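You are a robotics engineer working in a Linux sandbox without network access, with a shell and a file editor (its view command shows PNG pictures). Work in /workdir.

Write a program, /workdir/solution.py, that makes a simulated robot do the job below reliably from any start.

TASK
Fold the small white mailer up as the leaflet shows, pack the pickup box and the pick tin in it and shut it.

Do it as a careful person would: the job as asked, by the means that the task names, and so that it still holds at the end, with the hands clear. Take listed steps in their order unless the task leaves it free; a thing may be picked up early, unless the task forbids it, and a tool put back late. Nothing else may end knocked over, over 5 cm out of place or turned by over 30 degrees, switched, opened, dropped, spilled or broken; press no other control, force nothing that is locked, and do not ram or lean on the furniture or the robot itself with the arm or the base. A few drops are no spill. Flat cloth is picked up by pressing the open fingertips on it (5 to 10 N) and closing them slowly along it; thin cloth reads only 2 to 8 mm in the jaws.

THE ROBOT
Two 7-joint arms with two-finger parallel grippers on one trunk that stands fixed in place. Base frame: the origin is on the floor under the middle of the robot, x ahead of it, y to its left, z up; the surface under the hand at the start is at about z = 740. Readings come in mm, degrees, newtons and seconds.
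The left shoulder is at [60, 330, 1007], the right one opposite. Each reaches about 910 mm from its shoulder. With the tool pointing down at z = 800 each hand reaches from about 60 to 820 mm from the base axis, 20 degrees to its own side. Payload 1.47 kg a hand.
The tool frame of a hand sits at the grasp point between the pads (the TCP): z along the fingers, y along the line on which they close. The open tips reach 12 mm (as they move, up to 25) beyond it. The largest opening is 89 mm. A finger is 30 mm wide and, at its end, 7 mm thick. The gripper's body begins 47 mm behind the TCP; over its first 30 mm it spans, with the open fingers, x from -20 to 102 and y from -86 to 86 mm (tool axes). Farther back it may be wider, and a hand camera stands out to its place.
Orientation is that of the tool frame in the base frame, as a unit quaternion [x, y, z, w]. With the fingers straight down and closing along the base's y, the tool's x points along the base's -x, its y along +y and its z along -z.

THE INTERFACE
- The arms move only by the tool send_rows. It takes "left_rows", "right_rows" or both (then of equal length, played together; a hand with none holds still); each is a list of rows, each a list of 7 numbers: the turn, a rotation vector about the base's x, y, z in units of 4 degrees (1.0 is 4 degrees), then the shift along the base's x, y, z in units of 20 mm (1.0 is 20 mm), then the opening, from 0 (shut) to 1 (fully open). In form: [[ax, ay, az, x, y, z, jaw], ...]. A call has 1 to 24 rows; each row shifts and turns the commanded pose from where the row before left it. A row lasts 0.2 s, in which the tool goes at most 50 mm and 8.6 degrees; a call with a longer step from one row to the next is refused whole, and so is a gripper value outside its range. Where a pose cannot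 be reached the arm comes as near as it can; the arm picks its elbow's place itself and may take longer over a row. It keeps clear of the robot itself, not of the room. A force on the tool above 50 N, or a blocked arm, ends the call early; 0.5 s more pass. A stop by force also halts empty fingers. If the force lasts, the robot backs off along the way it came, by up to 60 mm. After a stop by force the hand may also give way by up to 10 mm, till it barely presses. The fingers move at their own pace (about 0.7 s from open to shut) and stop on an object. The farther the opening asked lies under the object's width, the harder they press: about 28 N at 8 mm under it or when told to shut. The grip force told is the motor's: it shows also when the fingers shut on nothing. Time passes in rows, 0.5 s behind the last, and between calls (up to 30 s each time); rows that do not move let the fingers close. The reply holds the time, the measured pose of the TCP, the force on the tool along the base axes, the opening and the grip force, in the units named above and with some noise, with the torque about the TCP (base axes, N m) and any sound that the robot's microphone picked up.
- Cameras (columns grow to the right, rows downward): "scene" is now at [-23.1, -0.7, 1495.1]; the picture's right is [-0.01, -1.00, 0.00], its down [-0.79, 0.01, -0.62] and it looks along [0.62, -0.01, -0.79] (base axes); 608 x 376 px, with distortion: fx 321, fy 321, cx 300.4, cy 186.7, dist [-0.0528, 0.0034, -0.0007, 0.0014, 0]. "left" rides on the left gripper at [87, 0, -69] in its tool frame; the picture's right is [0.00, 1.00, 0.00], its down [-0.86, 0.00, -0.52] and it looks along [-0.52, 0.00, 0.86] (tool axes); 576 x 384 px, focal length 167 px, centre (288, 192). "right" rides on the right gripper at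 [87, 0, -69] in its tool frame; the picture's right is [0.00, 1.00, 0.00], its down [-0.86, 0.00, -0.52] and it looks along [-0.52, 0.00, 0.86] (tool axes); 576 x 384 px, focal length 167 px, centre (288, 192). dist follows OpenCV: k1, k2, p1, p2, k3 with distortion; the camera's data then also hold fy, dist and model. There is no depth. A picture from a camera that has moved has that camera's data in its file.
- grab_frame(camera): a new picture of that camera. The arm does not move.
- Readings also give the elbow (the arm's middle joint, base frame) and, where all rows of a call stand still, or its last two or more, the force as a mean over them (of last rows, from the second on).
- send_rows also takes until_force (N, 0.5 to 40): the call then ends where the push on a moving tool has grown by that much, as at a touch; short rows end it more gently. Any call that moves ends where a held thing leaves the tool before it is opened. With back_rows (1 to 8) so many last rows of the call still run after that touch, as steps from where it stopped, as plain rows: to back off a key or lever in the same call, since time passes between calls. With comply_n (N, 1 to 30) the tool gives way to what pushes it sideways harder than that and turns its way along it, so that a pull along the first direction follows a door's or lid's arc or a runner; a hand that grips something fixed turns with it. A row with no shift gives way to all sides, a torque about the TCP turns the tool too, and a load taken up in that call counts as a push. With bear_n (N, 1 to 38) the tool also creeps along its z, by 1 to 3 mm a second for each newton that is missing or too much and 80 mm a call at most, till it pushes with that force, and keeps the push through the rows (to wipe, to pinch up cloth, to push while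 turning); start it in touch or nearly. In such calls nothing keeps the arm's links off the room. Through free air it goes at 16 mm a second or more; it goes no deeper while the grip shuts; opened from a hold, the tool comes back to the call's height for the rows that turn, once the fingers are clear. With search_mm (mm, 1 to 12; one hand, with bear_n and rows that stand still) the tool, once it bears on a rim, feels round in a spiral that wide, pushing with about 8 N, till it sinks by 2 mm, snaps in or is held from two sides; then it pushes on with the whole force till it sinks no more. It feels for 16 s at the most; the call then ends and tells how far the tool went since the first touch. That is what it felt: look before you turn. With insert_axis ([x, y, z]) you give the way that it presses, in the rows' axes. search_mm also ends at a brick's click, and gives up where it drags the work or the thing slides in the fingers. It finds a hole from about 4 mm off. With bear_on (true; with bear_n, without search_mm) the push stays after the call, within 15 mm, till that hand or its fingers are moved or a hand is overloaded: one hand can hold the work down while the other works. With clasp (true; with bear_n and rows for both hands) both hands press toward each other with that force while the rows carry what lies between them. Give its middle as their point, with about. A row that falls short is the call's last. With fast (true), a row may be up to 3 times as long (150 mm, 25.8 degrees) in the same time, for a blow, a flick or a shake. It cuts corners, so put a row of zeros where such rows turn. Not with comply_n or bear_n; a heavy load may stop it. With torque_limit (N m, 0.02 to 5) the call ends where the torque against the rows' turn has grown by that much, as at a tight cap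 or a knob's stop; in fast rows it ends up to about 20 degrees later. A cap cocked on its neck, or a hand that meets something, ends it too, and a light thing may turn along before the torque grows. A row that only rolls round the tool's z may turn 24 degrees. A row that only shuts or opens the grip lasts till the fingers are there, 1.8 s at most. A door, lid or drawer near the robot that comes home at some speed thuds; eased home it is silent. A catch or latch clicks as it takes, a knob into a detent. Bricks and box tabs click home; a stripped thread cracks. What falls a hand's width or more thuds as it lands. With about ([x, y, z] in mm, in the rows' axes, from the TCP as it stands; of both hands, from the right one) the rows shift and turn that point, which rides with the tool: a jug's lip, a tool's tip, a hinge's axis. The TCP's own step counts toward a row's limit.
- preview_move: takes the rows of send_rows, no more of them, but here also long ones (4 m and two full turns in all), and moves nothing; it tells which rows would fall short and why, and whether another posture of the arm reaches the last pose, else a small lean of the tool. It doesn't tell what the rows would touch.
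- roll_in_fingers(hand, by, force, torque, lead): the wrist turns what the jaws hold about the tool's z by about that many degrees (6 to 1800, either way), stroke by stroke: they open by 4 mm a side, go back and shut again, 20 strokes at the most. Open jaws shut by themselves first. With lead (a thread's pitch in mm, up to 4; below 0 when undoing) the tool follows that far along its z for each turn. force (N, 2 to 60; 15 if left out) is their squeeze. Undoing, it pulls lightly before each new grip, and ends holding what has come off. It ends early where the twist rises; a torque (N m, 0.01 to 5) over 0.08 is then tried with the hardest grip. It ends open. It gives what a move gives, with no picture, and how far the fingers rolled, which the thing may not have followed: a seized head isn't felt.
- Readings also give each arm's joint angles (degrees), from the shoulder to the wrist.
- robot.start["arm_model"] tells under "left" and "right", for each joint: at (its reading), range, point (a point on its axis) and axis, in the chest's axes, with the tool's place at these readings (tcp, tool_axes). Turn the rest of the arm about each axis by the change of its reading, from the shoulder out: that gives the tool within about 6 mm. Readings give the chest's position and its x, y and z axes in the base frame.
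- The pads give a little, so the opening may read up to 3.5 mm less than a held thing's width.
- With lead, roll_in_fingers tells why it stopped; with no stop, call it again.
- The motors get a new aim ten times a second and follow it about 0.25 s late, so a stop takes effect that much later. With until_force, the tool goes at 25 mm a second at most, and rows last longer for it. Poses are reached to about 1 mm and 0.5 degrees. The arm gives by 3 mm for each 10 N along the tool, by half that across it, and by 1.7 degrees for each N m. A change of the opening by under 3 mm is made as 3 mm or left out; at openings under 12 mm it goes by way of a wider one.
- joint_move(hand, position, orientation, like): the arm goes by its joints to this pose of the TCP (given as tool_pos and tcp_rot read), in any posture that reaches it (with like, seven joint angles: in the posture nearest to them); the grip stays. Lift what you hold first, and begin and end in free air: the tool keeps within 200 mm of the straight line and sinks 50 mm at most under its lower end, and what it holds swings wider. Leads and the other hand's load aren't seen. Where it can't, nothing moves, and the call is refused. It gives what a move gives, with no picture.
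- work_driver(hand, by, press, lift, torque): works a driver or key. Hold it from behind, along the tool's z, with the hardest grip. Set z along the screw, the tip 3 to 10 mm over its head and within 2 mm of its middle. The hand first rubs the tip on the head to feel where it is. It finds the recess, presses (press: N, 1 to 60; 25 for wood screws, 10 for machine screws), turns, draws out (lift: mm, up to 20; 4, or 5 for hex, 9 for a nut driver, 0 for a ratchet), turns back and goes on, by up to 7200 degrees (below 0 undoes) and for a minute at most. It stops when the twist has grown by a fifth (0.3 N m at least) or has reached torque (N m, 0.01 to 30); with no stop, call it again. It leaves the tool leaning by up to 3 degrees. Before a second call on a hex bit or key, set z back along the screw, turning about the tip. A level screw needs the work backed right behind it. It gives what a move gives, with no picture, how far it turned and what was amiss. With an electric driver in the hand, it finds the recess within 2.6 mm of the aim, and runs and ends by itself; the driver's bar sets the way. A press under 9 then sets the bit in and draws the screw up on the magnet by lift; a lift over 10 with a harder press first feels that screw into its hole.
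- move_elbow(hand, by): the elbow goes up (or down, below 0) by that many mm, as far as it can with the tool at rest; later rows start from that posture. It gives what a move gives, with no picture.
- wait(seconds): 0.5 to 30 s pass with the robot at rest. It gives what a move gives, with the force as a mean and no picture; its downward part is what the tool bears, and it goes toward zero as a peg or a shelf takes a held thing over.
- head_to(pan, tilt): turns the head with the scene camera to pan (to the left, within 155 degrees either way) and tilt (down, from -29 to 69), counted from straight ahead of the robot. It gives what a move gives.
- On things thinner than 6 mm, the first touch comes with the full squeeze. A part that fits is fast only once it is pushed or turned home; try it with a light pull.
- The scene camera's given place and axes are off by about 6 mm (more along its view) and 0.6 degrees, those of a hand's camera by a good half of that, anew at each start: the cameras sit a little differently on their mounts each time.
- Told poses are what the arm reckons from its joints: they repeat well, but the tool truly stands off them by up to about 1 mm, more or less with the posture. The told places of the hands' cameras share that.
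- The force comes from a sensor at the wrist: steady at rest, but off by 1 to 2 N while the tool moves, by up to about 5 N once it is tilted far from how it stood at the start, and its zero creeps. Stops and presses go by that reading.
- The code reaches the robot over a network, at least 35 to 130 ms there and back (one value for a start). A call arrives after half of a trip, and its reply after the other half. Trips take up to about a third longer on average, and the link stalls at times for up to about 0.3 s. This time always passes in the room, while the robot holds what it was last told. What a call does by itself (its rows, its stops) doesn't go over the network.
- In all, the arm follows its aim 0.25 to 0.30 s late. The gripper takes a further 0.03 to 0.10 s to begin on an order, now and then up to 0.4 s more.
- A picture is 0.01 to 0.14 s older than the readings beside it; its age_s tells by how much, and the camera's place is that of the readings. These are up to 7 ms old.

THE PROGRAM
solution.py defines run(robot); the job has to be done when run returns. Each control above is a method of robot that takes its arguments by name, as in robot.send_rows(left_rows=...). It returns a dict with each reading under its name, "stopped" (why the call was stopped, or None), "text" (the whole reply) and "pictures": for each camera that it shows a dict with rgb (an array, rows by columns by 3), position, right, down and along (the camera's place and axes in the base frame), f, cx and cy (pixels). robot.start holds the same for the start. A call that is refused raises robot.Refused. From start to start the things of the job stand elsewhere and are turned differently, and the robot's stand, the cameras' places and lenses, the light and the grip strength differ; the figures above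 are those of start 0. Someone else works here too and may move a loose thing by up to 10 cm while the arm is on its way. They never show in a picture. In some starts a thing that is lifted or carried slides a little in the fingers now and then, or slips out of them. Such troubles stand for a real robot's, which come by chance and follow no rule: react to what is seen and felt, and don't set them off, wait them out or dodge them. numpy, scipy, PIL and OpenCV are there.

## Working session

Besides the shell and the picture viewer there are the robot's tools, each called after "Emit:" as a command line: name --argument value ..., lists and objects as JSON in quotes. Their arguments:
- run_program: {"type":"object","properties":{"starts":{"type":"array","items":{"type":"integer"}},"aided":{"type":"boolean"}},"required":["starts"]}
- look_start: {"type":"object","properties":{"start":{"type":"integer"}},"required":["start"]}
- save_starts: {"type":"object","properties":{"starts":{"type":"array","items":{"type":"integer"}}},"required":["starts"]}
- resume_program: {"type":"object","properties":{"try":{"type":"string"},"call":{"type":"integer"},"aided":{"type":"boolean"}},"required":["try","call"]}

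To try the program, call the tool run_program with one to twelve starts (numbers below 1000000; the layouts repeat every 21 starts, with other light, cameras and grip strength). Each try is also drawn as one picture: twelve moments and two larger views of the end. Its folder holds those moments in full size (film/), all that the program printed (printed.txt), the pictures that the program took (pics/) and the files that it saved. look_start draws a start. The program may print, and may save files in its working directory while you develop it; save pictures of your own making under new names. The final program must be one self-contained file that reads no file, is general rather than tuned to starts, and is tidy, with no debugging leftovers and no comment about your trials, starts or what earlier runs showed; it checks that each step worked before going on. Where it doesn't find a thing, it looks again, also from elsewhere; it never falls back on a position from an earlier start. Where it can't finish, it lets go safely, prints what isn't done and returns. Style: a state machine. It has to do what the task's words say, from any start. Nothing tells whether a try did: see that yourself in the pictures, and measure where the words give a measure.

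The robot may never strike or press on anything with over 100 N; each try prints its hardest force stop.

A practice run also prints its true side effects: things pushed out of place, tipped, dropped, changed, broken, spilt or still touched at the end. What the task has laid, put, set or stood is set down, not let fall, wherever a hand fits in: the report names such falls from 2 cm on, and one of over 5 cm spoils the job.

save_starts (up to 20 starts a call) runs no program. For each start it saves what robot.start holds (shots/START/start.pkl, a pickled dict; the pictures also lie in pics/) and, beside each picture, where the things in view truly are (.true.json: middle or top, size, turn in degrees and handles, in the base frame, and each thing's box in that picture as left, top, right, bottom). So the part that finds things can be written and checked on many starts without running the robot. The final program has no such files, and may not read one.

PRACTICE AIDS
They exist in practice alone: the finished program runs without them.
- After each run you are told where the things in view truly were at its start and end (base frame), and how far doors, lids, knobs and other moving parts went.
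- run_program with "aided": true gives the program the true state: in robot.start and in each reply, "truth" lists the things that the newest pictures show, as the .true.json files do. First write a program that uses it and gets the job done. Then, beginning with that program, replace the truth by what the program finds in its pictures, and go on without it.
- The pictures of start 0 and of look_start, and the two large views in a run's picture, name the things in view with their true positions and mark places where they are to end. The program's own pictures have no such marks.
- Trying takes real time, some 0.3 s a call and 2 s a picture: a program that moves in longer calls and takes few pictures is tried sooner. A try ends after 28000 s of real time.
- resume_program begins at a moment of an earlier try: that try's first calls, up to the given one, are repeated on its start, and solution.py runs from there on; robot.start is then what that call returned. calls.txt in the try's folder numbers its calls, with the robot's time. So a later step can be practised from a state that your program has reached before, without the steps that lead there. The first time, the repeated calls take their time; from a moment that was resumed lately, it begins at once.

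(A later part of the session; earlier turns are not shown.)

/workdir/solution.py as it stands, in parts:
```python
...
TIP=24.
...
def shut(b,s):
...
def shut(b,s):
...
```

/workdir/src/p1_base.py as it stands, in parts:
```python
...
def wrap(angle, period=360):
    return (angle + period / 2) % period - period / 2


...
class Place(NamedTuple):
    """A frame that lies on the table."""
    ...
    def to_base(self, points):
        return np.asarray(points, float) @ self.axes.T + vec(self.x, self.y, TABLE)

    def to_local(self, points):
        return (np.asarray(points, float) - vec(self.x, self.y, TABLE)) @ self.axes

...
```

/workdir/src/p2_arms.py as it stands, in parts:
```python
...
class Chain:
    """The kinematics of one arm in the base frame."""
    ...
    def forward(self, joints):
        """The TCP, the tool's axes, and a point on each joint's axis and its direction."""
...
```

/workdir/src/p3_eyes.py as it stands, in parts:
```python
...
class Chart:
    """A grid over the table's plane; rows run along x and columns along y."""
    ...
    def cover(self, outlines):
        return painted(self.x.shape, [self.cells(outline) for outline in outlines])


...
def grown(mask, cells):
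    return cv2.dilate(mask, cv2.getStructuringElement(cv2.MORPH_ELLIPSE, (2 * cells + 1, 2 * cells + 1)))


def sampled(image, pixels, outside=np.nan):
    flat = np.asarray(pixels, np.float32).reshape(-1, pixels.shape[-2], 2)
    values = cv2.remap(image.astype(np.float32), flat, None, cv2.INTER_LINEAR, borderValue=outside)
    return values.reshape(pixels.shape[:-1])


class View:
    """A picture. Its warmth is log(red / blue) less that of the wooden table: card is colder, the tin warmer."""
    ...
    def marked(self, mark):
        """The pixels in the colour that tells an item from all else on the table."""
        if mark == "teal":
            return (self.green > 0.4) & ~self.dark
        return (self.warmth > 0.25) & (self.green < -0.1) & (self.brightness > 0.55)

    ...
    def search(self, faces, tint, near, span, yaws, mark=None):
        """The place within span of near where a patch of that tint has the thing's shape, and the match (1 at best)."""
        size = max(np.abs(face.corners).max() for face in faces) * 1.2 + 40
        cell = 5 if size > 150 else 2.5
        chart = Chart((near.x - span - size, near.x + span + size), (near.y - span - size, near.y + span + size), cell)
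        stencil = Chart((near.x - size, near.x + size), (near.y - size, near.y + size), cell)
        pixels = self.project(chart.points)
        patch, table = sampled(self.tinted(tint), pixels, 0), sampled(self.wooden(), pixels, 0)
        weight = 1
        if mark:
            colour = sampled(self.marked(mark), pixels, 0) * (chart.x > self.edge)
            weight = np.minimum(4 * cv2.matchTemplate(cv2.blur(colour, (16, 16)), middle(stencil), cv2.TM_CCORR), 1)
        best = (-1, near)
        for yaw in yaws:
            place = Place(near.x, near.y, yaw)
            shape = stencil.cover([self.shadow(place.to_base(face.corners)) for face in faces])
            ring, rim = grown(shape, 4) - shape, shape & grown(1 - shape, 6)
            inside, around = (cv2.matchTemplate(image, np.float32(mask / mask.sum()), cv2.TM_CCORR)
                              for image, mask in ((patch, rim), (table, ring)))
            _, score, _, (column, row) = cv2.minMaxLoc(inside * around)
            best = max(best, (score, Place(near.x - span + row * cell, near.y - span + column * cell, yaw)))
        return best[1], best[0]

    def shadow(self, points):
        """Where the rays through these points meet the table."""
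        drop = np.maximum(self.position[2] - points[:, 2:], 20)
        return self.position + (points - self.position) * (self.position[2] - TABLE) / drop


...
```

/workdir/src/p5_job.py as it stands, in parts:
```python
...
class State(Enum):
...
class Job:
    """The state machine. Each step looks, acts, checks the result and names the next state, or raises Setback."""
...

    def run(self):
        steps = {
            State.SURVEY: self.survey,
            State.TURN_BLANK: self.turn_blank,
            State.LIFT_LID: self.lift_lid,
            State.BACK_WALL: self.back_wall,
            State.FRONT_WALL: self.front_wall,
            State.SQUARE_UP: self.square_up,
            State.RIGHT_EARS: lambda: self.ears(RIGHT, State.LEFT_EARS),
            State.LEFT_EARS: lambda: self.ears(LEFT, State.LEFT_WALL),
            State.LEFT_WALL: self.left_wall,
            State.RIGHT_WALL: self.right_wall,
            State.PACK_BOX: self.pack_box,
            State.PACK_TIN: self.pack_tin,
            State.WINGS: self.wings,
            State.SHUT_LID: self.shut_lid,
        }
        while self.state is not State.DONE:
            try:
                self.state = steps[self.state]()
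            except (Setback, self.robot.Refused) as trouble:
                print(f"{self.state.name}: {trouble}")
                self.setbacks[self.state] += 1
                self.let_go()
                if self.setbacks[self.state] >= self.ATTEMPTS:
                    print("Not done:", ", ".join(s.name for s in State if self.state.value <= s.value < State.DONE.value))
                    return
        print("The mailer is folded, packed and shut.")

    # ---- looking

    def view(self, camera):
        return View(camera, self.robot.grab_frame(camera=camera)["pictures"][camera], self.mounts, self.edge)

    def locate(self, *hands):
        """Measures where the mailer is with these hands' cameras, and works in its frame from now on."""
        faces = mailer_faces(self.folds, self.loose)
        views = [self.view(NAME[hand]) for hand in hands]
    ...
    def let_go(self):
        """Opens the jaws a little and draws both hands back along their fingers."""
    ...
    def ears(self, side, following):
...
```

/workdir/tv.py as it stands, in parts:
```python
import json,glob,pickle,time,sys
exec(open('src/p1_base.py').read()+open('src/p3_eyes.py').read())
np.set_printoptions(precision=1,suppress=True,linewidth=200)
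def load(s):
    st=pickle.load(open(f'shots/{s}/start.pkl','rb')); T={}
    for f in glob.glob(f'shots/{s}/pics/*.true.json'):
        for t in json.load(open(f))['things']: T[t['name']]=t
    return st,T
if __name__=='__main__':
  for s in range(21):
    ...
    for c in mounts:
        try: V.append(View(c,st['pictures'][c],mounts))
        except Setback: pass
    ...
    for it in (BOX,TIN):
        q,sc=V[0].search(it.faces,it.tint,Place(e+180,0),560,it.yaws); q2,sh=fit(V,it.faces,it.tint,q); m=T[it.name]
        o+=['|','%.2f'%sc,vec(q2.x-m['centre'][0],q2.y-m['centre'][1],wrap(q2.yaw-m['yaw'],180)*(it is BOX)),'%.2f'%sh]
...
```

View /workdir/v/a.png

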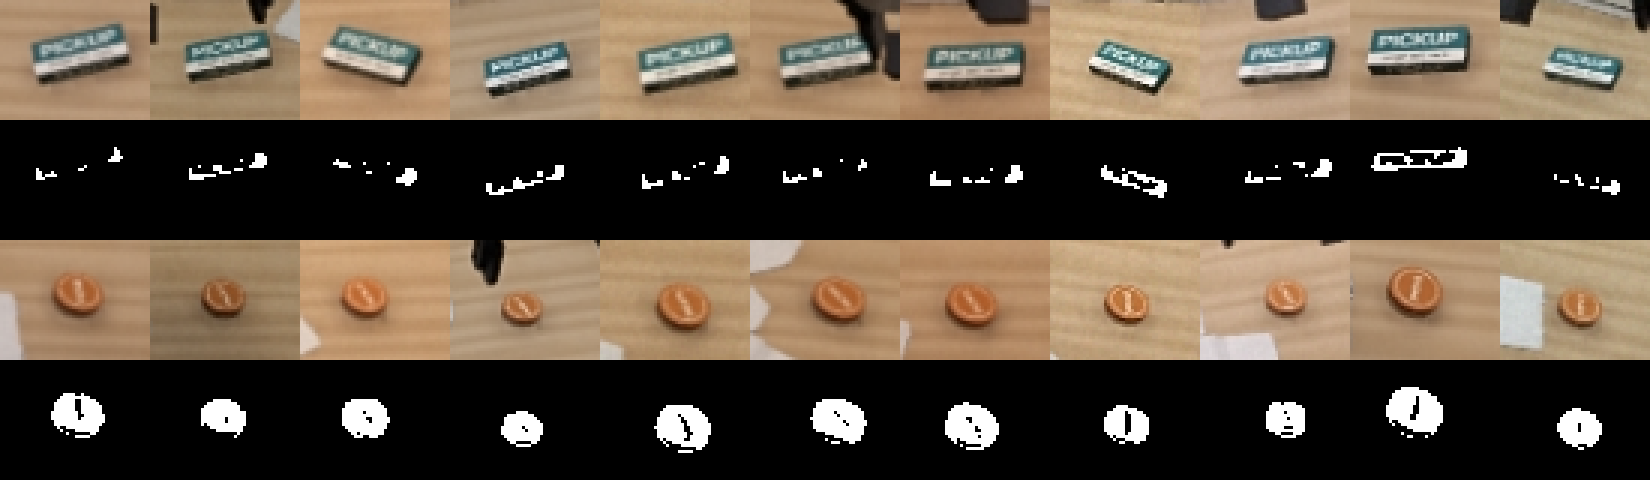

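```bash
cd /workdir; python3 - <<'E'
p=open('src/p3_eyes.py').read()
old=p[p.index("        weight = 1\n        if mark:"):p.index("        return best[1], best[0]")]
new='''        colour = sampled(self.marked(mark), pixels, 0) * (chart.x > self.edge) if mark else None

        def share(image, mask):
            return cv2.matchTemplate(np.float32(image), np.float32(mask / mask.sum()), cv2.TM_CCORR)

        best = (-1, near)
        for yaw in yaws:
            place = Place(near.x, near.y, yaw)
            shape = stencil.cover([self.shadow(place.to_base(face.corners)) for face in faces])
            match = share(patch, shape & grown(1 - shape, 6)) * share(table, grown(shape, 4) - shape)
            if mark:
                match *= np.minimum(share(colour, shape) / 0.15, 1)
            _, score, _, (column, row) = cv2.minMaxLoc(match)
            best = max(best, (score, Place(near.x - span + row * cell, near.y - span + column * cell, yaw)))
'''
p=p.replace(old,new)
p=p.replace("(self.green > 0.4)","(self.green > 0.3)")
open('src/p3_eyes.py','w').write(p)
t=open('tv.py').read()
t=t.replace("V.append(View(c,st['pictures'][c],mounts))","V.append(View(c,st['pictures'][c],mounts,V[0].edge if V else None))").replace("560,it.yaws)","560,it.yaws,it.mark)")
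open('tv.py','w').write(t)
E
python3 tv.py
```

```text
0 392 382 0.85 [14.  1. -2.] [10.6 -1.7 -0.4] 0.88 [-1.1 -5.5 -0.6] 1.00 | 0.60 [ -1.9 -11.7   1.6] 0.67 | 0.83 [-2.5 -2.7  0. ] 0.96 t 0.3 0.2 0.3
1 482 480 0.61 [  6. -13.   2.] [  4.4 -13.4   0.2] 0.77 [-0.9  0.3 -0.1] 0.98 | 0.34 [-0.9 -5.5  1.3] 0.58 | 0.77 [-2.8  4.3 -0. ] 0.70 t 0.3 0.2 0.3
2 388 380 0.86 [10.  5. -1.] [ 6.6  3.1 -0.3] 0.99 [-2.6 -3.7  0.2] 0.99 | 0.61 [-5.2 -7.4  0.6] 0.61 | 0.83 [-2.   0.5 -0. ] 0.82 t 0.3 0.2 0.3
3 436 432 0.86 [12. -5.  0.] [ 7.  -1.9 -0.3] 0.80 [-0.8 -4.8  0.1] 1.00 | 0.57 [ -2.4 -11.3  -0.1] 0.68 | 0.77 [-1.3  0.1 -0. ] 0.68 t 0.3 0.2 0.3
4 340 336 0.73 [10. 12. -3.] [ 8.8  8.5 -0.3] 0.99 [ 4.   6.6 -0.4] 1.00 | 0.62 [ 3.   1.3 -0.9] 0.63 | 0.82 [ 2.8 11.1 -0. ] 0.89 t 0.3 0.2 0.3
5 428 430 0.80 [0. 8. 3.] [-3.1  9.2  0.7] 1.00 [-1.9  6.8 -0.2] 0.99 | 0.36 [-2.   6.9  0.9] 0.49 | 0.78 [-2.1 10.6 -0. ] 0.77 t 0.3 0.2 0.3
6 424 426 0.79 [-9.  7.  0.] [-10.6   6.5  -0.2] 0.98 [-5.9  3.2  0.2] 0.99 | 0.62 [-6.  -1.  -0.2] 0.71 | 0.78 [-4.3  7.5  0. ] 0.77 t 0.3 0.2 0.3
7 442 430 0.83 [18.  2. -1.] [11.6 -3.8 -0.2] 0.65 [-1.6 -3.4 -0.3] 0.99 | 0.50 [ -4.4 -10.3  -0.8] 0.58 | 0.81 [-1.5 -1.1 -0. ] 0.90 t 0.3 0.2 0.3
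8 332 334 0.80 [-1. -9.  2.] [-3.1 -7.3 -0.7] 1.00 [-0.5 -6.4 -0.6] 1.00 | 0.62 [ -0.5 -10.7   1.5] 0.68 | 0.81 [-2.4 -2.9 -0. ] 0.91 t 0.3 0.2 0.3
9 424 434 0.87 [-5. -5.  0.] [-7.2 -3.5  0.3] 0.99 [1.8 2.7 0.1] 1.00 | 0.55 [ 0.7 -4.9 -1.3] 0.68 | 0.78 [ 0.9  7.3 -0. ] 0.75 t 0.3 0.2 0.3
10 428 432 0.78 [ 6. -2. -1.] [-1.9 -8.5  0.1] 0.65 [ 0.4 -7.9 -0.2] 0.99 | 0.42 [ 7.9 -9.6  5.3] 0.50 | 0.81 [-0.4 -4.7 -0. ] 0.67 t 0.3 0.2 0.3
11 324 330 0.78 [-3. -6.  3.] [-5.  -1.1  0.7] 0.88 [0.2 1.3 0.7] 0.99 | 0.61 [-1.9 -5.6 -4.9] 0.51 | 0.78 [ 2.1  5.7 -0. ] 0.96 t 0.3 0.2 0.3
12 376 382 0.83 [-4.  4. -1.] [-6.   4.7 -0.1] 1.00 [-0.  -5.5 -0.1] 0.99 | 0.57 [ 2.  -8.5 -8.3] 0.44 | 0.83 [ 0.5 -0.5 -0. ] 0.75 t 0.3 0.2 0.3
13 380 386 0.87 [ 5. 11. -1.] [ 1.9 11.5 -0.4] 0.88 [ 3.8 -1.9 -0.1] 0.99 | 0.54 [ 1.7 -9.1 -1.1] 0.60 | 0.86 [ 2.6  1.6 -0. ] 0.77 t 0.3 0.2 0.3
14 378 376 0.67 [-5.  0.  3.] [-5.  -1.3  0.4] 0.98 [-6.6  1.5  0.1] 0.97 | 0.57 [-6.1 -2.4 -2.6] 0.62 | 0.78 [-8.   6.4 -0. ] 0.78 t 0.3 0.2 0.3
15 326 328 0.80 [-1. -6. -1.] [-2.8 -4.8  0.6] 0.99 [-4.1  2.9  0.3] 0.99 | 0.59 [-5.  -0.3 -1.1] 0.66 | 0.80 [-5.8  8.6 -0. ] 0.73 t 0.3 0.2 0.3
16 330 334 0.87 [  4. -15.   1.] [  1.6 -14.6   0.4] 0.86 [ 3.1 -9.2 -0.2] 0.97 | 0.58 [  4.3 -14.7  -6.9] 0.55 | 0.82 [ 1.2 -6.  -0. ] 0.78 t 0.3 0.3 0.3
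17 392 384 0.85 [18.  4. -1.] [12.3  0.6 -0.1] 0.81 [ 1.6 -4.1 -0.4] 0.98 | 0.64 [ 3.9 -7.8 10.2] 0.48 | 0.82 [ 1.9 -1.  -0. ] 0.83 t 0.3 0.3 0.3
18 342 336 0.79 [16. 10.  3.] [11.9  8.4  0.5] 0.80 [3.1 2.4 0.1] 1.00 | 0.63 [ 1.4 -1.8  1.2] 0.59 | 0.82 [1.8 7.1 0. ] 0.87 t 0.3 0.2 0.3
19 428 434 0.69 [-1.  6. -2.] [-1.4  2.   0.2] 0.86 [ 1.8 -0.6 -0.4] 0.99 | 0.40 [ 0.7 -6.7 -0.3] 0.60 | 0.74 [-0.   5.7 -0. ] 0.76 t 0.3 0.2 0.3
20 374 382 0.81 [-9. -3.  0.] [-9.2 -3.7 -0.2] 1.00 [-2.   3.2  0.2] 1.00 | 0.58 [-1.  -5.4 -7. ] 0.52 | 0.82 [-1.2  7.  -0. ] 0.89 t 0.3 0.2 0.3
```

```bash
cd /workdir; cat runs/045_start16/calls.txt | head -8; python3 - <<'E'
import pickle,json
r=pickle.load(open('runs/045_start16/rec.pkl','rb'))
print(type(r),len(r)); x=r[-1]; print(type(x)); 
def sh(x):
    if isinstance(x,dict):
        for k,v in x.items(): print(k, str(v)[:600])
    else:
        for e in x: sh(e) if isinstance(e,dict) else print(str(e)[:300])
sh(x)
E
cat mk.py; sed -n 1,80p lib.py
```

```text
1 5.7 s joint_move
2 11.1 s joint_move
3 12.3 s head_to
4 12.4 s grab_frame
5 16.4 s send_rows
6 19.9 s send_rows
7 21.1 s send_rows
8 21.1 s grab_frame
<class 'tuple'> 3
<class 'dict'>
stopped stopped in row 4 (left hand): the held thing left the tool; the commanded pose is now the measured one
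time_s 313.4
left_tool_pos [497.5, -6.9, 899.5]
left_tcp_rot [0.705, -0.703, -0.068, 0.066]
left_contact_force [-0.5, -0.3, 2.4]
left_moment [0.0, 0.08, -0.02]
left_width 35.6
left_grip_force 1.7
left_joint angles [25.9, 26.6, 11.4, 91.9, 1.3, 70.8, -54.0]
left_elbow [215.0, 243.2, 1246.1]
right_tool_pos [555.9, -20.2, 789.3]
right_tcp_rot [0.9, 0.074, -0.163, -0.398]
right_contact_force [1.3, -0.2, 0.0]
right_moment [0.04, 0.08, 0.05]
right_width 0.0
right_grip_force 22.6
right_joint angles [13.7, 44.9, 2.3, 91.1, 52.7, 68.9, -25.3]
right_elbow [297.0, -270.0, 1177.0]
left joints allow a turn about the tool's z of [130.0, -240.0]
chest position [-0.0, 0.1, 1007.0]
chest axes [[1.0, 0.0, 0.0], [0.0, 1.0, 0.0], [0.0, 0.0, 1.0]]
head pan, tilt [0.1, 53.9]
stopped in row 4 (left hand) the held thing left the tool; the commanded pose is now the measured one
truth [{'name': 'small white mailer', 'centre': [478.0, -7.0, 741.0], 'size': [176.0, 108.0, 3.0], 'yaw': -90.0, 'tilt': 0, 'foot_top_z': [740.0, 743.0]}, {'name': 'pickup box', 'centre': [477.0, -23.0, 752.0], 'size': [92.0, 42.0, 19.0], 'yaw': 180.0, 'tilt': 0, 'foot_top_z': [743.0, 762.0]}, {'name': 'small white mailer inside', 'top': [482.0, -7.0, 743.0], 'size': [132.0, 81.0], 'yaw': -90.0}, {'name': 'pick tin', 'centre': [477.0, 41.0, 751.0], 'size': [50.0, 50.0, 16.0], 'yaw': 57.0, 'tilt': 0, 'foot_top_z': [743.0, 759.0]}, {'name': 'small white mailer tuck flap', 'centre': [481.0, -7.0, 884.0
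import sys,pickle,re,glob,numpy as np
# mk.py exp.py [try call] : builds solution.py; with try+call embeds the commanded poses of that moment
src=open('lib.py').read()+open(sys.argv[1]).read(); init='INIT=None\n'
if len(sys.argv)>2:
    d=glob.glob(f'runs/{sys.argv[2]}*')[0]; n=int(sys.argv[3])
    line=[l for l in open(d+'/calls.txt') if re.match(rf'\s*{n}\b',l)][0]; print(line[:100])
    t=float(re.findall(r'([\d.]+) ?s',line)[0])
    best=None
    with open(d+'/rec.pkl','rb') as f:
        while True:
            try: r=pickle.load(f)
            except EOFError: break
            if r[2]['time_s']<=t+.06: best=r
    print('rec',best[2]['time_s'])
    init='INIT='+repr({h:(best[0][h].tolist(),best[1][h].tolist()) for h in best[0]})+'\n'
open('solution.py','w').write(init+src)
import numpy as np, cv2, math, re
from scipy.spatial.transform import Rotation as Rot
np.set_printoptions(precision=1,suppress=True,linewidth=200)
def A(*a): return np.array(a,float)
def unit(v): v=np.asarray(v,float); return v/np.linalg.norm(v)
def rotv(axis,deg): return Rot.from_rotvec(unit(axis)*math.radians(deg)).as_matrix()
def sind(a): return math.sin(math.radians(a))
def cosd(a): return math.cos(math.radians(a))
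X,Y,Z=np.eye(3)
def ori(z,x):
    z=unit(z); x=unit(np.asarray(x,float)-z*np.dot(x,z)); return np.column_stack([x,np.cross(z,x),z])
DOWN=ori(-Z,-X)
H=('left','right')
TIP=24.
class Bot:
    """poses are those of the shut finger tips, in the work frame"""
    def __init__(s,robot):
        s.r=robot; s.last=robot.start
        s.o=np.zeros(3); s.F=np.eye(3)
        s.p={};s.R={}
        for h in H: s.sync(h)
        s.j={h:s.last[h+'_width']/89 for h in H}
        if INIT:
            for h in H: s.p[h],s.R[h]=map(np.array,INIT[h])
    def sync(s,h): s.p[h]=np.array(s.last[h+'_tool_pos'],float); s.R[h]=Rot.from_quat(s.last[h+'_tcp_rot']).as_matrix()
    def frame(s,o,yaw): s.o=np.array(o,float); s.F=rotv(Z,yaw)
    def tow(s,p,R): return s.F.T@(p+TIP*R[:,2]-s.o), s.F.T@R
    def cmd(s,h): return s.tow(s.p[h],s.R[h])
    def meas(s,h): return s.tow(np.array(s.last[h+'_tool_pos'],float),Rot.from_quat(s.last[h+'_tcp_rot']).as_matrix())
    def force(s,h): return s.F.T@np.array(s.last[h+'_contact_force'],float)
    def path(s,ways,mm=40,deg=7,**kw):
        """ways: list of {hand:(tip,R,jaw)}"""
        hs=[h for h in H if any(h in w for w in ways)]
        cur={h:(*s.cmd(h),s.j[h]) for h in hs}; seq=[]
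        for w in ways:
            n=1;G={}
            for h in hs:
                g=list(w.get(h,()))+[None]*3; p0,R0,j0=cur[h]
                p=p0 if g[0] is None else np.asarray(g[0],float); R=R0 if g[1] is None else g[1]; j=j0 if g[2] is None else g[2]
                rv=Rot.from_matrix(R@R0.T).as_rotvec(); G[h]=(p0,R0,p-p0,rv,j); cur[h]=(p,R,j)
                n=max(n,math.ceil(np.linalg.norm(p-p0)/w.get('mm',mm)-1e-6),math.ceil(np.degrees(np.linalg.norm(rv))/deg-1e-6))
            n=max(n,w.get('n',1))
            for k in range(1,n+1): seq.append({h:(g[0]+g[2]*k/n,Rot.from_rotvec(g[3]*k/n).as_matrix()@g[1],g[4]) for h,g in G.items()})
        while seq:
            rows={h+'_rows':[] for h in hs}; part,seq=seq[:24],seq[24:]; before={h:(*s.cmd(h),s.j[h]) for h in H}
            for w in part:
                for h in hs:
                    R=s.F@w[h][1]; p=s.o+s.F@w[h][0]-TIP*R[:,2]
                    rows[h+'_rows'].append([float(x) for x in (*np.degrees(Rot.from_matrix(R@s.R[h].T).as_rotvec())/4,*(p-s.p[h])/20,min(1,max(0,w[h][2])))])
                    s.p[h],s.R[h],s.j[h]=p,R,w[h][2]
            s.last=s.r.send_rows(**rows,**kw)
            s.record()
            extra=[l for l in s.last['text'].split('\n') if not l.startswith(('time_s','left_','right_','chest','stops so far','head pan','left joints','right joints'))]
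            extra=[l.replace('the force on the tool changed by as much as was asked; the commanded pose now lies on the row\'s line, as far along as the tool got','touch') for l in extra]
            if extra: print('   >>',' | '.join(extra)[:300])
            if s.last['stopped']:
                if 'held thing' in s.last['text']:
                    k=int(re.search(r'stopped in row (\d+)',s.last['text'])[1])
                    for h in H: s.sync(h)
                    seq=[before|w for w in part[k-1:]+seq]; hs=H; continue
                for h in hs: s.sync(h)
                if 'until_force' not in kw: s.log('FORCE'); raise SystemExit
                break
        for h in hs:
            e=np.linalg.norm(s.meas(h)[0]-s.cmd(h)[0])
            if e>6+1.5*np.linalg.norm(s.force(h)): print('   SHORT',h,round(e,1)); s.sync(h)
        return s.last
    def record(s):
        import pickle
        with open('rec.pkl','ab') as f: pickle.dump((dict(s.p),dict(s.R),{k:v for k,v in s.last.items() if k not in('pictures','text')}),f)
    def go(s,h,p=None,R=None,j=None,**kw): return s.path([{h:(p,R,j)}],**kw)
    def by(s,h,d,**kw): return s.go(h,s.cmd(h)[0]+np.asarray(d,float),**kw)
    def log(s,tag='',hs=H,k=()):
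        f=lambda v:','.join('%.1f'%x for x in v)
        T=s.truth(s.last,None)
        print(tag,*[f"|{h[0]} {f(s.meas(h)[0])} F{f(s.force(h))}" for h in hs],*[f'{x}={T.get(x)}' for x in k])
    def snap(s,c,tag=''):
        r=s.r.grab_frame(camera=c); s.truth(r,tag); return r['pictures'][c]
    def truth(s,r,tag=''):
        T=r.get('truth') or []
```

```bash
cd /workdir; python3 - <<'E'
import json,glob
d=json.load(open(sorted(glob.glob('shots/16/pics/*scene*.true.json'))[0]))
for t in d['things']: print(json.dumps(t)[:1500]); print()
E
```

```text
{"name": "small white mailer", "centre": [471.0, -55.0, 741.0], "size": [176.0, 108.0, 3.0], "yaw": -97.0, "tilt": 0, "foot_top_z": [740.0, 743.0], "box": [247, 238, 302, 274]}

{"name": "pickup box", "centre": [539.0, 278.0, 749.0], "size": [92.0, 42.0, 19.0], "yaw": -98.0, "tilt": 0, "foot_top_z": [740.0, 759.0], "box": [153, 251, 187, 268]}

{"name": "small white mailer inside", "top": [475.0, -56.0, 743.0], "size": [132.0, 81.0], "yaw": -97.0}

{"name": "pick tin", "centre": [532.0, -305.0, 748.0], "size": [50.0, 50.0, 16.0], "yaw": 9.0, "tilt": 0, "foot_top_z": [740.0, 756.0], "box": [330, 217, 345, 230]}

{"name": "small white mailer left inner wall", "centre": [494.0, 127.0, 741.0], "handles": [[496.0, 148.0, 741.0]], "moves": "turns", "axis": [0.99, -0.12, 0.0], "pivot": [490.0, 98.0, 741.0], "now": 0.0, "shut_open": [90.0, 0.0], "box": [207, 247, 227, 277]}

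{"name": "small white mailer left wall top", "centre": [490.0, 95.0, 741.0], "moves": "turns", "axis": [0.99, -0.12, 0.0], "pivot": [489.0, 91.0, 741.0], "now": 0.0, "shut_open": [90.0, 0.0], "box": [225, 247, 229, 275]}

{"name": "small white mailer left front ear", "centre": [403.0, 63.0, 741.0], "handles": [[409.0, 80.0, 741.0]], "moves": "turns", "axis": [0.99, -0.12, 0.0], "pivot": [398.0, 39.0, 741.0], "now": -0.0, "shut_open": [90.0, 0.0], "box": [232, 273, 248, 291]}

{"name": "small white mailer left outer wall", "centre": [486.0, 62.0, 741.0], "moves": "turns", "axis": [0.99, -0.12, 0.0], "pivot": [482.0, 33.0, 741.0], "now": -0.0, "shut_open": [90.0, 0.0], "box": [227, 244, 247, 276]}

{"name": "small white mailer right inner wall", "centre": [449.0, -237.0, 741.0], "handles": [[446.0, -258.0, 741.0]], "moves": "turns", "axis": [-0.99, 0.12, 0.0], "pivot": [452.0, -208.0, 741.0], "now": 0.0, "shut_open": [90.0, 0.0], "box": [316, 235, 340, 262]}

{"name": "small white mailer right wall top", "centre": [453.0, -205.0, 741.0], "moves": "turns", "axis": [-0.99, 0.12, 0.0], "pivot": [453.0, -201.0, 741.0], "now": 0.0, "shut_open": [90.0, 0.0], "box": [315, 237, 322, 262]}

{"name": "small white mailer right outer wall", "centre": [457.0, -172.0, 741.0], "moves": "turns", "axis": [-0.99, 0.12, 0.0], "pivot": [460.0, -143.0, 741.0], "now": -0.0, "shut_open": [90.0, 0.0], "box": [298, 236, 321, 266]}

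{"name": "small white mailer right front ear", "centre": [376.0, -153.0, 741.0], "handles": [[378.0, -171.0, 741.0]], "moves": "turns", "axis": [-0.99, 0.12, 0.0], "pivot": [377.0, -129.0, 741.0], "now": -0.0, "shut_open": [90.0, 0.0], "box": [301, 265, 319, 283]}

{"name": "small white mailer left back ear", "centre": [566.0, 43.0, 741.0], "handles": [[564.0, 61.0, 741.0]], "moves": "turns", "axis": [0.99, -0.12, 0.0], "pivot": [565.0, 19.0, 741.0], "now": 0.0, "shut_open": [90.0, 0.0], "box": [233, 231, 248, 246]}

{"name": "small white mailer right back ear", "centre": [539.0, -173.0, 741.0], "handles": [[533.0, -191.0, 741.0]], "moves": "turns", "axis": [-0.99, 0.12, 0.0], "pivot": [544.0, -150.0, 741.0], "now": 0.0, "shut_open": [90.0, 0.0], "box": [295, 225, 310, 238]}

{"name": "small white mailer front wall", "centre": [389.0, -45.0, 741.0], "moves": "turns", "axis": [0.12, 0.99, 0.0], "pivot": [418.0, -49.0, 741.0], "now": 0.0, "shut_open": [90.0, 0.0], "box": [248, 265, 304, 291]}

{"name": "small white mailer left lid wing", "centre": [648.0, 22.0, 741.0], "handles": [[661.0, 41.0, 741.0]], "moves": "turns", "axis": [0.99, -0.12, 0.0], "pivot": [643.0, 1.0, 741.0], "now": 0.0, "shut_open": [90.0, 0.0], "box": [236, 210, 250, 230]}
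```

```bash
cd /workdir; cat > overlay.py <<'E'


# ================================================================ DEVELOPMENT OVERLAY
import base64, pickle, sys, traceback, zlib
np.set_printoptions(precision=1, suppress=True, linewidth=250)
SHORT = {'front wall': 'F', 'back wall': 'B', 'lid': 'L', 'tuck flap': 'T'}
for _s in ('left', 'right'):
    for _n, _k in (('front ear', 'fe'), ('back ear', 'be'), ('lid wing', 'w'), ('outer wall', 'o'), ('wall top', 't'), ('inner wall', 'i')):
        SHORT[f'{_s} {_n}'] = _s[0] + _k


def f3(v):
    return ','.join('%.1f' % x for x in v)


class Proxy:
    def __init__(self, robot, start, n):
        self.r, self.start, self.n, self.Refused = robot, start, n, robot.Refused
        self.T, self.A, self.job, self.fresh, self.t = {}, {}, None, set(), 0
        self.note(start)

    def log(self, *a):
        with open('log.txt', 'a') as f:
            print(*a, file=f)

    def note(self, r):
        out = []
        self.t = r.get('time_s', self.t)
        if r.get('truth'):
            self.fresh = set()
        for t in r.get('truth') or []:
            name = t['name'].replace('small white mailer ', '')
            self.fresh.add(name)
            if 'now' in t:
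                k = SHORT.get(name, name)
                if abs(self.A.get(k, 0) - t['now']) > 0.7:
                    out.append('%s=%.0f' % (k, t['now']))
                    self.A[k] = t['now']
            elif name in ('small white mailer', 'pickup box', 'pick tin'):
                v = vec(*t['centre'], wrap(t['yaw'] + 90 * (name[0] == 's')), t.get('tilt', 0))
                if name not in self.T or np.abs(v - self.T[name]).max() > 0.5:
                    out.append('%s@%s' % ({'s': 'M'}.get(name[0], name[-3:]), ','.join('%.0f' % x for x in v)))
                self.T[name] = v
        return ' '.join(out)

    def true_place(self, name='small white mailer'):
        v = self.T.get(name)
        return None if v is None else Place(v[0], v[1], v[3])

    def __getattr__(self, name):
        def call(**kw):
            where = [f'{f.name}:{f.lineno}' for f in traceback.extract_stack()[:-1] if f.name in Job.__dict__ and f.name != 'run']
            try:
                r = getattr(self.r, name)(**kw)
            except self.Refused as e:
                self.log('REFUSED', name, where, e)
                self.n += 1
                raise
            self.n += 1
            tr = self.note(r)
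            o = [self.n, '%.1f' % self.t, '>'.join(where[-2:]), kw.get('camera') or {'send_rows': ''}.get(name, name)]
            if name != 'grab_frame' and self.job:
                fr = self.job.arms.frame
                for h in ('left', 'right'):
                    if f'{h}_rows' in kw or kw.get('hand') == h or np.linalg.norm(r[h + '_contact_force']) > 4:
                        R = Rotation.from_quat(r[h + '_tcp_rot']).as_matrix()
                        o.append('|%s %s F%s w%.1f' % (h[0].upper() if f'{h}_rows' in kw else h[0], f3(fr.to_local(r[h + '_tool_pos'] + TIP * R[:, 2])),
                                                       f3(np.array(r[h + '_contact_force']) @ fr.axes), r[h + '_width']))
                extra = [l for l in r['text'].split('\n') if not l.startswith(('time_s', 'left_', 'right_', 'chest', 'stops so far', 'head pan', 'left joints', 'right joints'))]
                if extra:
                    tr += ' >> ' + ' | '.join(extra).replace('; the commanded pose is now the measured one', '')[:170]
            self.log(*o, '#', tr)
            with open('rec.pkl', 'ab') as f:
                pickle.dump((self.n, name, kw, {k: v for k, v in r.items() if k != 'pictures'}), f)
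            if name == 'grab_frame' and self.job:
                with open('frames.pkl', 'ab') as f:
                    j = self.job
                    pickle.dump(dict(n=self.n, camera=kw['camera'], pic=r['pictures'][kw['camera']], mounts=dict(j.mounts), edge=j.edge,
                                     mailer=j.mailer and tuple(j.mailer), folds=dict(j.folds), loose=set(j.loose), T=dict(self.T), A=dict(self.A),
                                     fresh=set(self.fresh), where=where), f)
            return r
        return call


def plain(v):
    if isinstance(v, Place): return ('@P', tuple(map(float, v)))
    if isinstance(v, Item): return ('@I', v.name)
    if isinstance(v, State): return ('@S', v.name)
    if isinstance(v, (Layout, Chart)): return ('@O', type(v).__name__, plain({k: x for k, x in v.__dict__.items() if k not in ('x', 'y', 'points', 'free')}))
    if isinstance(v, Counter): return ('@C', [(plain(k), x) for k, x in v.items()])
    if isinstance(v, dict): return ('@D', [(plain(k), plain(x)) for k, x in v.items()])
    if isinstance(v, np.ndarray): return ('@A', v.tolist(), str(v.dtype))
    if isinstance(v, (list, tuple, set)): return ('@' + type(v).__name__, [plain(x) for x in v])
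    if isinstance(v, np.generic): return v.item()
    return v


def rich(v):
    if not isinstance(v, tuple): return v
    k = v[0]
    if k == '@P': return Place(*v[1])
    if k == '@I': return BOX if v[1] == BOX.name else TIN
    if k == '@S': return State[v[1]]
    if k == '@C': return Counter({rich(a): b for a, b in v[1]})
    if k == '@D': return {rich(a): rich(b) for a, b in v[1]}
    if k == '@A': return np.array(v[1], v[2])
    if k == '@O':
        o = object.__new__(globals()[v[1]])
        o.__dict__.update(rich(v[2]))
        if v[1] == 'Layout':
            o.chart = Chart((o.edge + 15, o.edge + 520), (-680, 680), 4)
            o.free = cv2.distanceTransform(1 - o.taken, cv2.DIST_L2, 5) * o.chart.cell
        return o
    return {'@list': list, '@tuple': tuple, '@set': set}[k](rich(x) for x in v[1])


class DevJob(Job):
    def step(self):
        P = self.robot
        d = dict(n=P.n, A=P.A, T=P.T, start={k: v for k, v in P.start.items() if k not in ('pictures', 'truth')},
                 job={k: v for k, v in self.__dict__.items() if k not in ('robot', 'arms')},
                 arms={k: v for k, v in self.arms.__dict__.items() if k not in ('robot', 'chains', 'reply')},
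                 reply={k: v for k, v in self.arms.reply.items() if k not in ('pictures', 'truth')})
        with open('st_%03d_%s.b64' % (P.n, self.state.name), 'w') as f:
            f.write(base64.b64encode(zlib.compress(pickle.dumps(plain(d)))).decode())
        P.log('=====', self.state.name, 'after call', P.n, ' '.join('%s=%.0f' % kv for kv in P.A.items() if abs(kv[1]) > 1))
        if self.state.name == STOP_AT or sum(self.setbacks.values()) > MAX_SETBACKS:
            print('stop before', self.state.name, 'call', P.n, 't', P.t, ' '.join('%s=%.0f' % kv for kv in P.A.items() if abs(kv[1]) > 1))
            raise SystemExit
        try:
            if HOOK: HOOK(self)
            return super().step()
        except (Setback, P.Refused) as e:
            P.log('!!!!! SETBACK', e)
            print('call', P.n, end=' ')
            raise

    def locate(self, *a, **k):
        old = self.mailer
        r = super().locate(*a, **k)
        P = self.robot
        t = P.true_place()
        if t:
            e = lambda p: f3([*t.to_local(vec(p.x, p.y, TABLE))[:2], wrap(p.yaw - t.yaw)])
            P.log('   locate: err', e(self.mailer), 'before', e(old), '' if 'small white mailer' in P.fresh else '(stale)')
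        return r


_fit = fit


def fit(views, faces, tint, place, *a, **k):
    r = _fit(views, faces, tint, place, *a, **k)
    with open('log.txt', 'a') as f:
        print('   fit', [v.camera for v in views], len(faces), f3(r[0]), 'share %.2f' % r[1], file=f)
    return r


def run(robot):
    if RESUME:
        d = rich(pickle.loads(zlib.decompress(base64.b64decode(RESUME))))
        P = Proxy(robot, d['start'], d['n'])
        P.A, P.T = d['A'], d['T']
        job = DevJob(P)
        job.__dict__.update(d['job'])
        job.arms.__dict__.update(d['arms'])
        job.arms.reply = d['reply']
    else:
        P = Proxy(robot, robot.start, 0)
        job = DevJob(P)
    P.job = job
    try:
        job.run()
    except SystemExit:
        pass
    print('end t', P.t, 'calls', P.n, ' '.join('%s=%.0f' % kv for kv in P.A.items()))
E
cat > build.py <<'E'
"""build.py [final] [from=RUN:STATE[:call]] [stop=STATE] [sb=N] [hook=file]"""
import sys,glob,re
o=dict(a.split('=') if '=' in a else (a,1) for a in sys.argv[1:])
src=''.join(open(f).read() for f in sorted(glob.glob('/workdir/src/p*.py')))
if 'final' not in o:
    res=None
    if 'from' in o:
        r,st,*c=o['from'].split(':')
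        d=glob.glob(f'/workdir/runs/{r}*'); assert len(d)==1,d
        f=sorted(glob.glob(d[0]+f'/st_{int(c[0]):03d}_{st}.b64' if c else d[0]+f'/st_*_{st}.b64'))[0]
        res=open(f).read(); print('resume: try',d[0].split('/')[-1],'call',int(re.search(r'st_(\d+)',f)[1]))
    src+=open('/workdir/overlay.py').read()+f"\nHOOK=None\nRESUME={res!r}\nSTOP_AT={o.get('stop')!r}\nMAX_SETBACKS={int(o.get('sb',0))}\n"
    if 'hook' in o: src+=open(o['hook']).read()
open(o.get('out','/workdir/solution.py'),'w').write(src)
compile(src,'solution.py','exec')
E
python3 - <<'E'
p=open('/workdir/src/p5_job.py').read()
a=p.index("    def run(self):\n        steps = {"); b=p.index("    # ---- looking")
p=p[:a]+'''    def run(self):
        while self.state is not State.DONE:
            try:
                self.state = self.step()
            except (Setback, self.robot.Refused) as trouble:
                print(f"{self.state.name}: {trouble}")
                self.setbacks[self.state] += 1
                self.let_go()
                if self.setbacks[self.state] >= self.ATTEMPTS:
                    print("Not done:", ", ".join(s.name for s in State if self.state.value <= s.value < State.DONE.value))
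                    return
        print("The mailer is folded, packed and shut.")

    def step(self):
        return {
            State.SURVEY: self.survey,
            State.TURN_BLANK: self.turn_blank,
            State.LIFT_LID: self.lift_lid,
            State.BACK_WALL: self.back_wall,
            State.FRONT_WALL: self.front_wall,
            State.SQUARE_UP: self.square_up,
            State.RIGHT_EARS: lambda: self.ears(RIGHT, State.LEFT_EARS),
            State.LEFT_EARS: lambda: self.ears(LEFT, State.LEFT_WALL),
            State.LEFT_WALL: self.left_wall,
            State.RIGHT_WALL: self.right_wall,
            State.PACK_BOX: self.pack_box,
            State.PACK_TIN: self.pack_tin,
            State.WINGS: self.wings,
            State.SHUT_LID: self.shut_lid,
        }[self.state]()

'''+p[b:]
open('/workdir/src/p5_job.py','w').write(p)
E
cat > mock.py <<'E'
"""kinematic mock: python errors, reach, joint limits, arm-arm distance"""
import sys,glob,pickle,json,traceback
src=''.join(open(f).read() for f in sorted(glob.glob('/workdir/src/p*.py')))
open('/tmp/mock_src.py','w').write(src)
exec(compile(src,'/tmp/mock_src.py','exec'))
np.set_printoptions(precision=0,suppress=True,linewidth=200)
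def load(s):
    st=pickle.load(open(f'/workdir/shots/{s}/start.pkl','rb')); T={}
    for f in glob.glob(f'/workdir/shots/{s}/pics/*.true.json'):
        for t in json.load(open(f))['things']: T[t['name']]=t
    return st,T
def seg(p,q,r,s):
    a=np.linspace(p,q,8)[:,None]; b=np.linspace(r,s,8)[None]
    return np.linalg.norm(a-b,axis=2).min()
class Mock:
    class Refused(Exception): pass
    def __init__(s,st):
        s.start=st; s.ch={h:Chain(st,h) for h in HANDS}; s.q={h:np.array(st[NAME[h]+'_joint angles']) for h in HANDS}
        s.p={h:np.array(st[NAME[h]+'_tool_pos']) for h in HANDS}; s.R={h:Rotation.from_quat(st[NAME[h]+'_tcp_rot']).as_matrix() for h in HANDS}
        s.w={h:89 for h in HANDS}; s.t=0; s.bad={}; s.calls=0; s.pics=0; s.trace=[]
    def where(s): return '>'.join([f'{f.name}:{f.lineno}' for f in traceback.extract_stack() if f.name in Job.__dict__ and f.name not in('run','step')][:2])
    def flag(s,k,v):
        k=(s.where(),k); s.bad[k]=max(s.bad.get(k,0),v)
    def ik(s,h):
        c=s.ch[h]; q=s.q[h].copy()
        for k in range(25):
            at,R,P,A=c.forward(q); e=np.r_[(s.p[h]-at)/300,cv2.Rodrigues(s.R[h]@R.T)[0].ravel()]
            if np.abs(e).max()<1e-3: break
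            J=np.vstack([np.cross(A,at-P).T/300,A.T]); d=J.T@np.linalg.solve(J@J.T+1e-3*np.eye(6),e)
            q=np.clip(q+np.degrees(d*min(1,.3/np.abs(d).max())),c.range[:,0],c.range[:,1])
        err=np.linalg.norm(e)*300
        if err>3: s.flag(NAME[h]+' reach',err)
        if np.abs(q-s.q[h]).max()>28: s.flag(NAME[h]+' jump',np.abs(q-s.q[h]).max())
        s.q[h]=q
    def reply(s):
        r=dict(stopped=None,text='',time_s=s.t); s.calls+=1
        for h in HANDS:
            n=NAME[h]; r.update({n+'_tool_pos':s.p[h].tolist(),n+'_tcp_rot':Rotation.from_matrix(s.R[h]).as_quat().tolist(),n+'_contact_force':[0,0,0],n+'_moment':[0,0,0],n+'_width':s.w[h],n+'_joint angles':s.q[h].tolist()})
        return r
    def gap(s):
        L={}
        for h in HANDS:
            at,R,P,A=s.ch[h].forward(s.q[h]); L[h]=[(P[1],P[3],55),(P[3],P[5],50),(P[5],at-160*R[:,2],45),(at-160*R[:,2],at-70*R[:,2],42),(at+R@vec(30,0,-85),at+R@vec(95,0,-85),16)]
        g=min(seg(a[0],a[1],b[0],b[1])-a[2]-b[2] for a in L[1] for b in L[-1])
        if g<10: s.flag('arms close (10-gap)',10-g)
    def send_rows(s,left_rows=None,right_rows=None,**o):
        rows={LEFT:left_rows,RIGHT:right_rows}; n=len(left_rows or right_rows); assert n<=24
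        if left_rows and right_rows: assert len(left_rows)==len(right_rows)
        for k in range(n):
            for h in HANDS:
                if rows[h]:
                    r=np.array(rows[h][k])
                    if np.linalg.norm(r[3:6])*20>50 or np.linalg.norm(r[:3])*4>8.6: s.flag('LONG ROW',np.linalg.norm(r[3:6])*20)
                    s.p[h]=s.p[h]+r[3:6]*20; s.R[h]=cv2.Rodrigues(np.radians(r[:3]*4))[0]@s.R[h]; s.w[h]=r[6]*89; s.ik(h)
            s.gap(); s.trace.append((s.where(),{h:(s.p[h].copy(),s.R[h].copy(),s.w[h]) for h in HANDS}))
        s.t+=.2*n+.6
        return s.reply()
    def joint_move(s,hand,position,orientation,like):
        h=LEFT if hand=='left' else RIGHT; s.t+=1+np.abs(s.q[h]-like).max()/45; s.p[h]=np.array(position); s.R[h]=Rotation.from_quat(orientation).as_matrix(); s.q[h]=np.array(like); s.ik(h)
        if VERB: print('   joint_move',hand,s.where(),s.q[h])
        return s.reply()
    def head_to(s,**k): return s.reply()
    def grab_frame(s,camera): s.pics+=1; return dict(pictures={camera:s.start['pictures']['scene']})
def require(c,m):
    if not c and ('room' in m): print('   REQ',m)
VERB=len(sys.argv)==2
class MJob(Job):
    def view(s,c):
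        s.robot.pics+=1
        if not hasattr(s,'v'): s.v=View('scene',s.robot.start['pictures']['scene'],s.mounts)
        return s.v
    def locate(s,*h,**k): s.robot.pics+=len(h); s.arms.frame=s.mailer; return [s.v]
    def bare(s,*a): return True
    def find(s,item,views):
        return s.items.get(item) or Place(*T[item.name]['centre'][:2],T[item.name]['yaw']*(item is BOX))
    def step(s):
        if VERB: print(s.state.name,'t %.0f'%s.robot.t)
        return super().step()
    def set_down(s,h,item,pt):
        if s.state.value<State.PACK_BOX.value: print('   moved',item.name,'in',s.state.name,'to',np.array(s.arms.frame))
        return super().set_down(h,item,pt)
def fit(views,faces,tint,place,calibrate=False,**k):
    if len(faces)>30: m=T['small white mailer']; return Place(*m['centre'][:2],wrap(m['yaw']+90)),1
    return place,1
View.share_of=lambda *a:1
if __name__=='__main__':
  for s in map(int,sys.argv[1:]) if len(sys.argv)>1 else range(21):
    st,T=load(s); r=Mock(st); j=MJob(r); j.run()
    print('start',s,'edge',j.edge,'turned',np.array(j.layout.turned),'square',np.array(j.layout.square),'t %.0f calls %d pics %d'%(r.t,r.calls,r.pics))
    for k,v in r.bad.items(): print('     ',*k,'%.0f'%v)
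E
time python3 mock.py 16
```

```text
SURVEY t 0
   joint_move left survey:962 [-15. -30. -14. 137.  -7.  73.  66.]
   joint_move right survey:962 [-15. -30. -14. 137.  -7.  73.  66.]
TURN_BLANK t 18
LIFT_LID t 26
BACK_WALL t 60
FRONT_WALL t 74
SQUARE_UP t 110
RIGHT_EARS t 119
   joint_move right ears:1180>look_from_both_sides:1173 [ -2. -23.   4. 131.   1.  71.  91.]
LEFT_EARS t 152
   joint_move right ears:1180>look_from_both_sides:1173 [ -2. -23.   4. 131.   1.  71.  91.]
LEFT_WALL t 187
   joint_move left left_wall:1240>look_from_both_sides:1173 [  3. -20.  11. 129.   4.  71. 103.]
RIGHT_WALL t 240
PACK_BOX t 292
   joint_move right pack_box:1298>pack:1278 [ -2. -23.   4. 131.   1.  71.  91.]
   joint_move left pack_box:1298>pack:1278 [  3. -20.  11. 129.   4.  71. -85.]
PACK_TIN t 330
   joint_move left pack_tin:1305>pack:1278 [  3. -20.  11. 129.   4.  71. 103.]
   joint_move right pack_tin:1305>pack:1278 [  -2.  -23.    4.  131.    1.   71. -134.]
WINGS t 365
   joint_move left wings:1327>park:904 [   3.  -20.   11.  129.    4.   71. -122.]
   joint_move right wings:1327>park:904 [  -2.  -23.    4.  131.    1.   71. -134.]
SHUT_LID t 399
   joint_move left shut_lid:1384>park:904 [  3. -20.  11. 129.   4.  71. 103.]
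   joint_move right shut_lid:1384>park:904 [ -2. -23.   4. 131.   1.  71.  91.]
The mailer is folded, packed and shut.
start 16 edge 330 turned [445  15 -65] square [470. -45.   0.] t 447 calls 203 pics 46
      back_wall:1130 left jump 33
      front_wall:1146 left jump 28
      front_wall:1147>crease:940 arms close (10-gap) 6
      front_wall:1147>crease:942 left jump 42
      ears:1187 right jump 37
      ears:1184 left jump 44
      ears:1187 left jump 53
      right_wall:1267>roll_inner_wall:1216 right reach 12
      right_wall:1269 right reach 62
      right_wall:1269 left reach 19
      right_wall:1270>check_side_wall:1234 right reach 4
      pack_box:1298>pack:1278 left reach 24
      wings:1327>park:903 right reach 5
      shut_lid:1366 left reach 10
      shut_lid:1370 arms close (10-gap) 3
real	0m2.933s
user	0m2.952s
sys	0m0.088s
```

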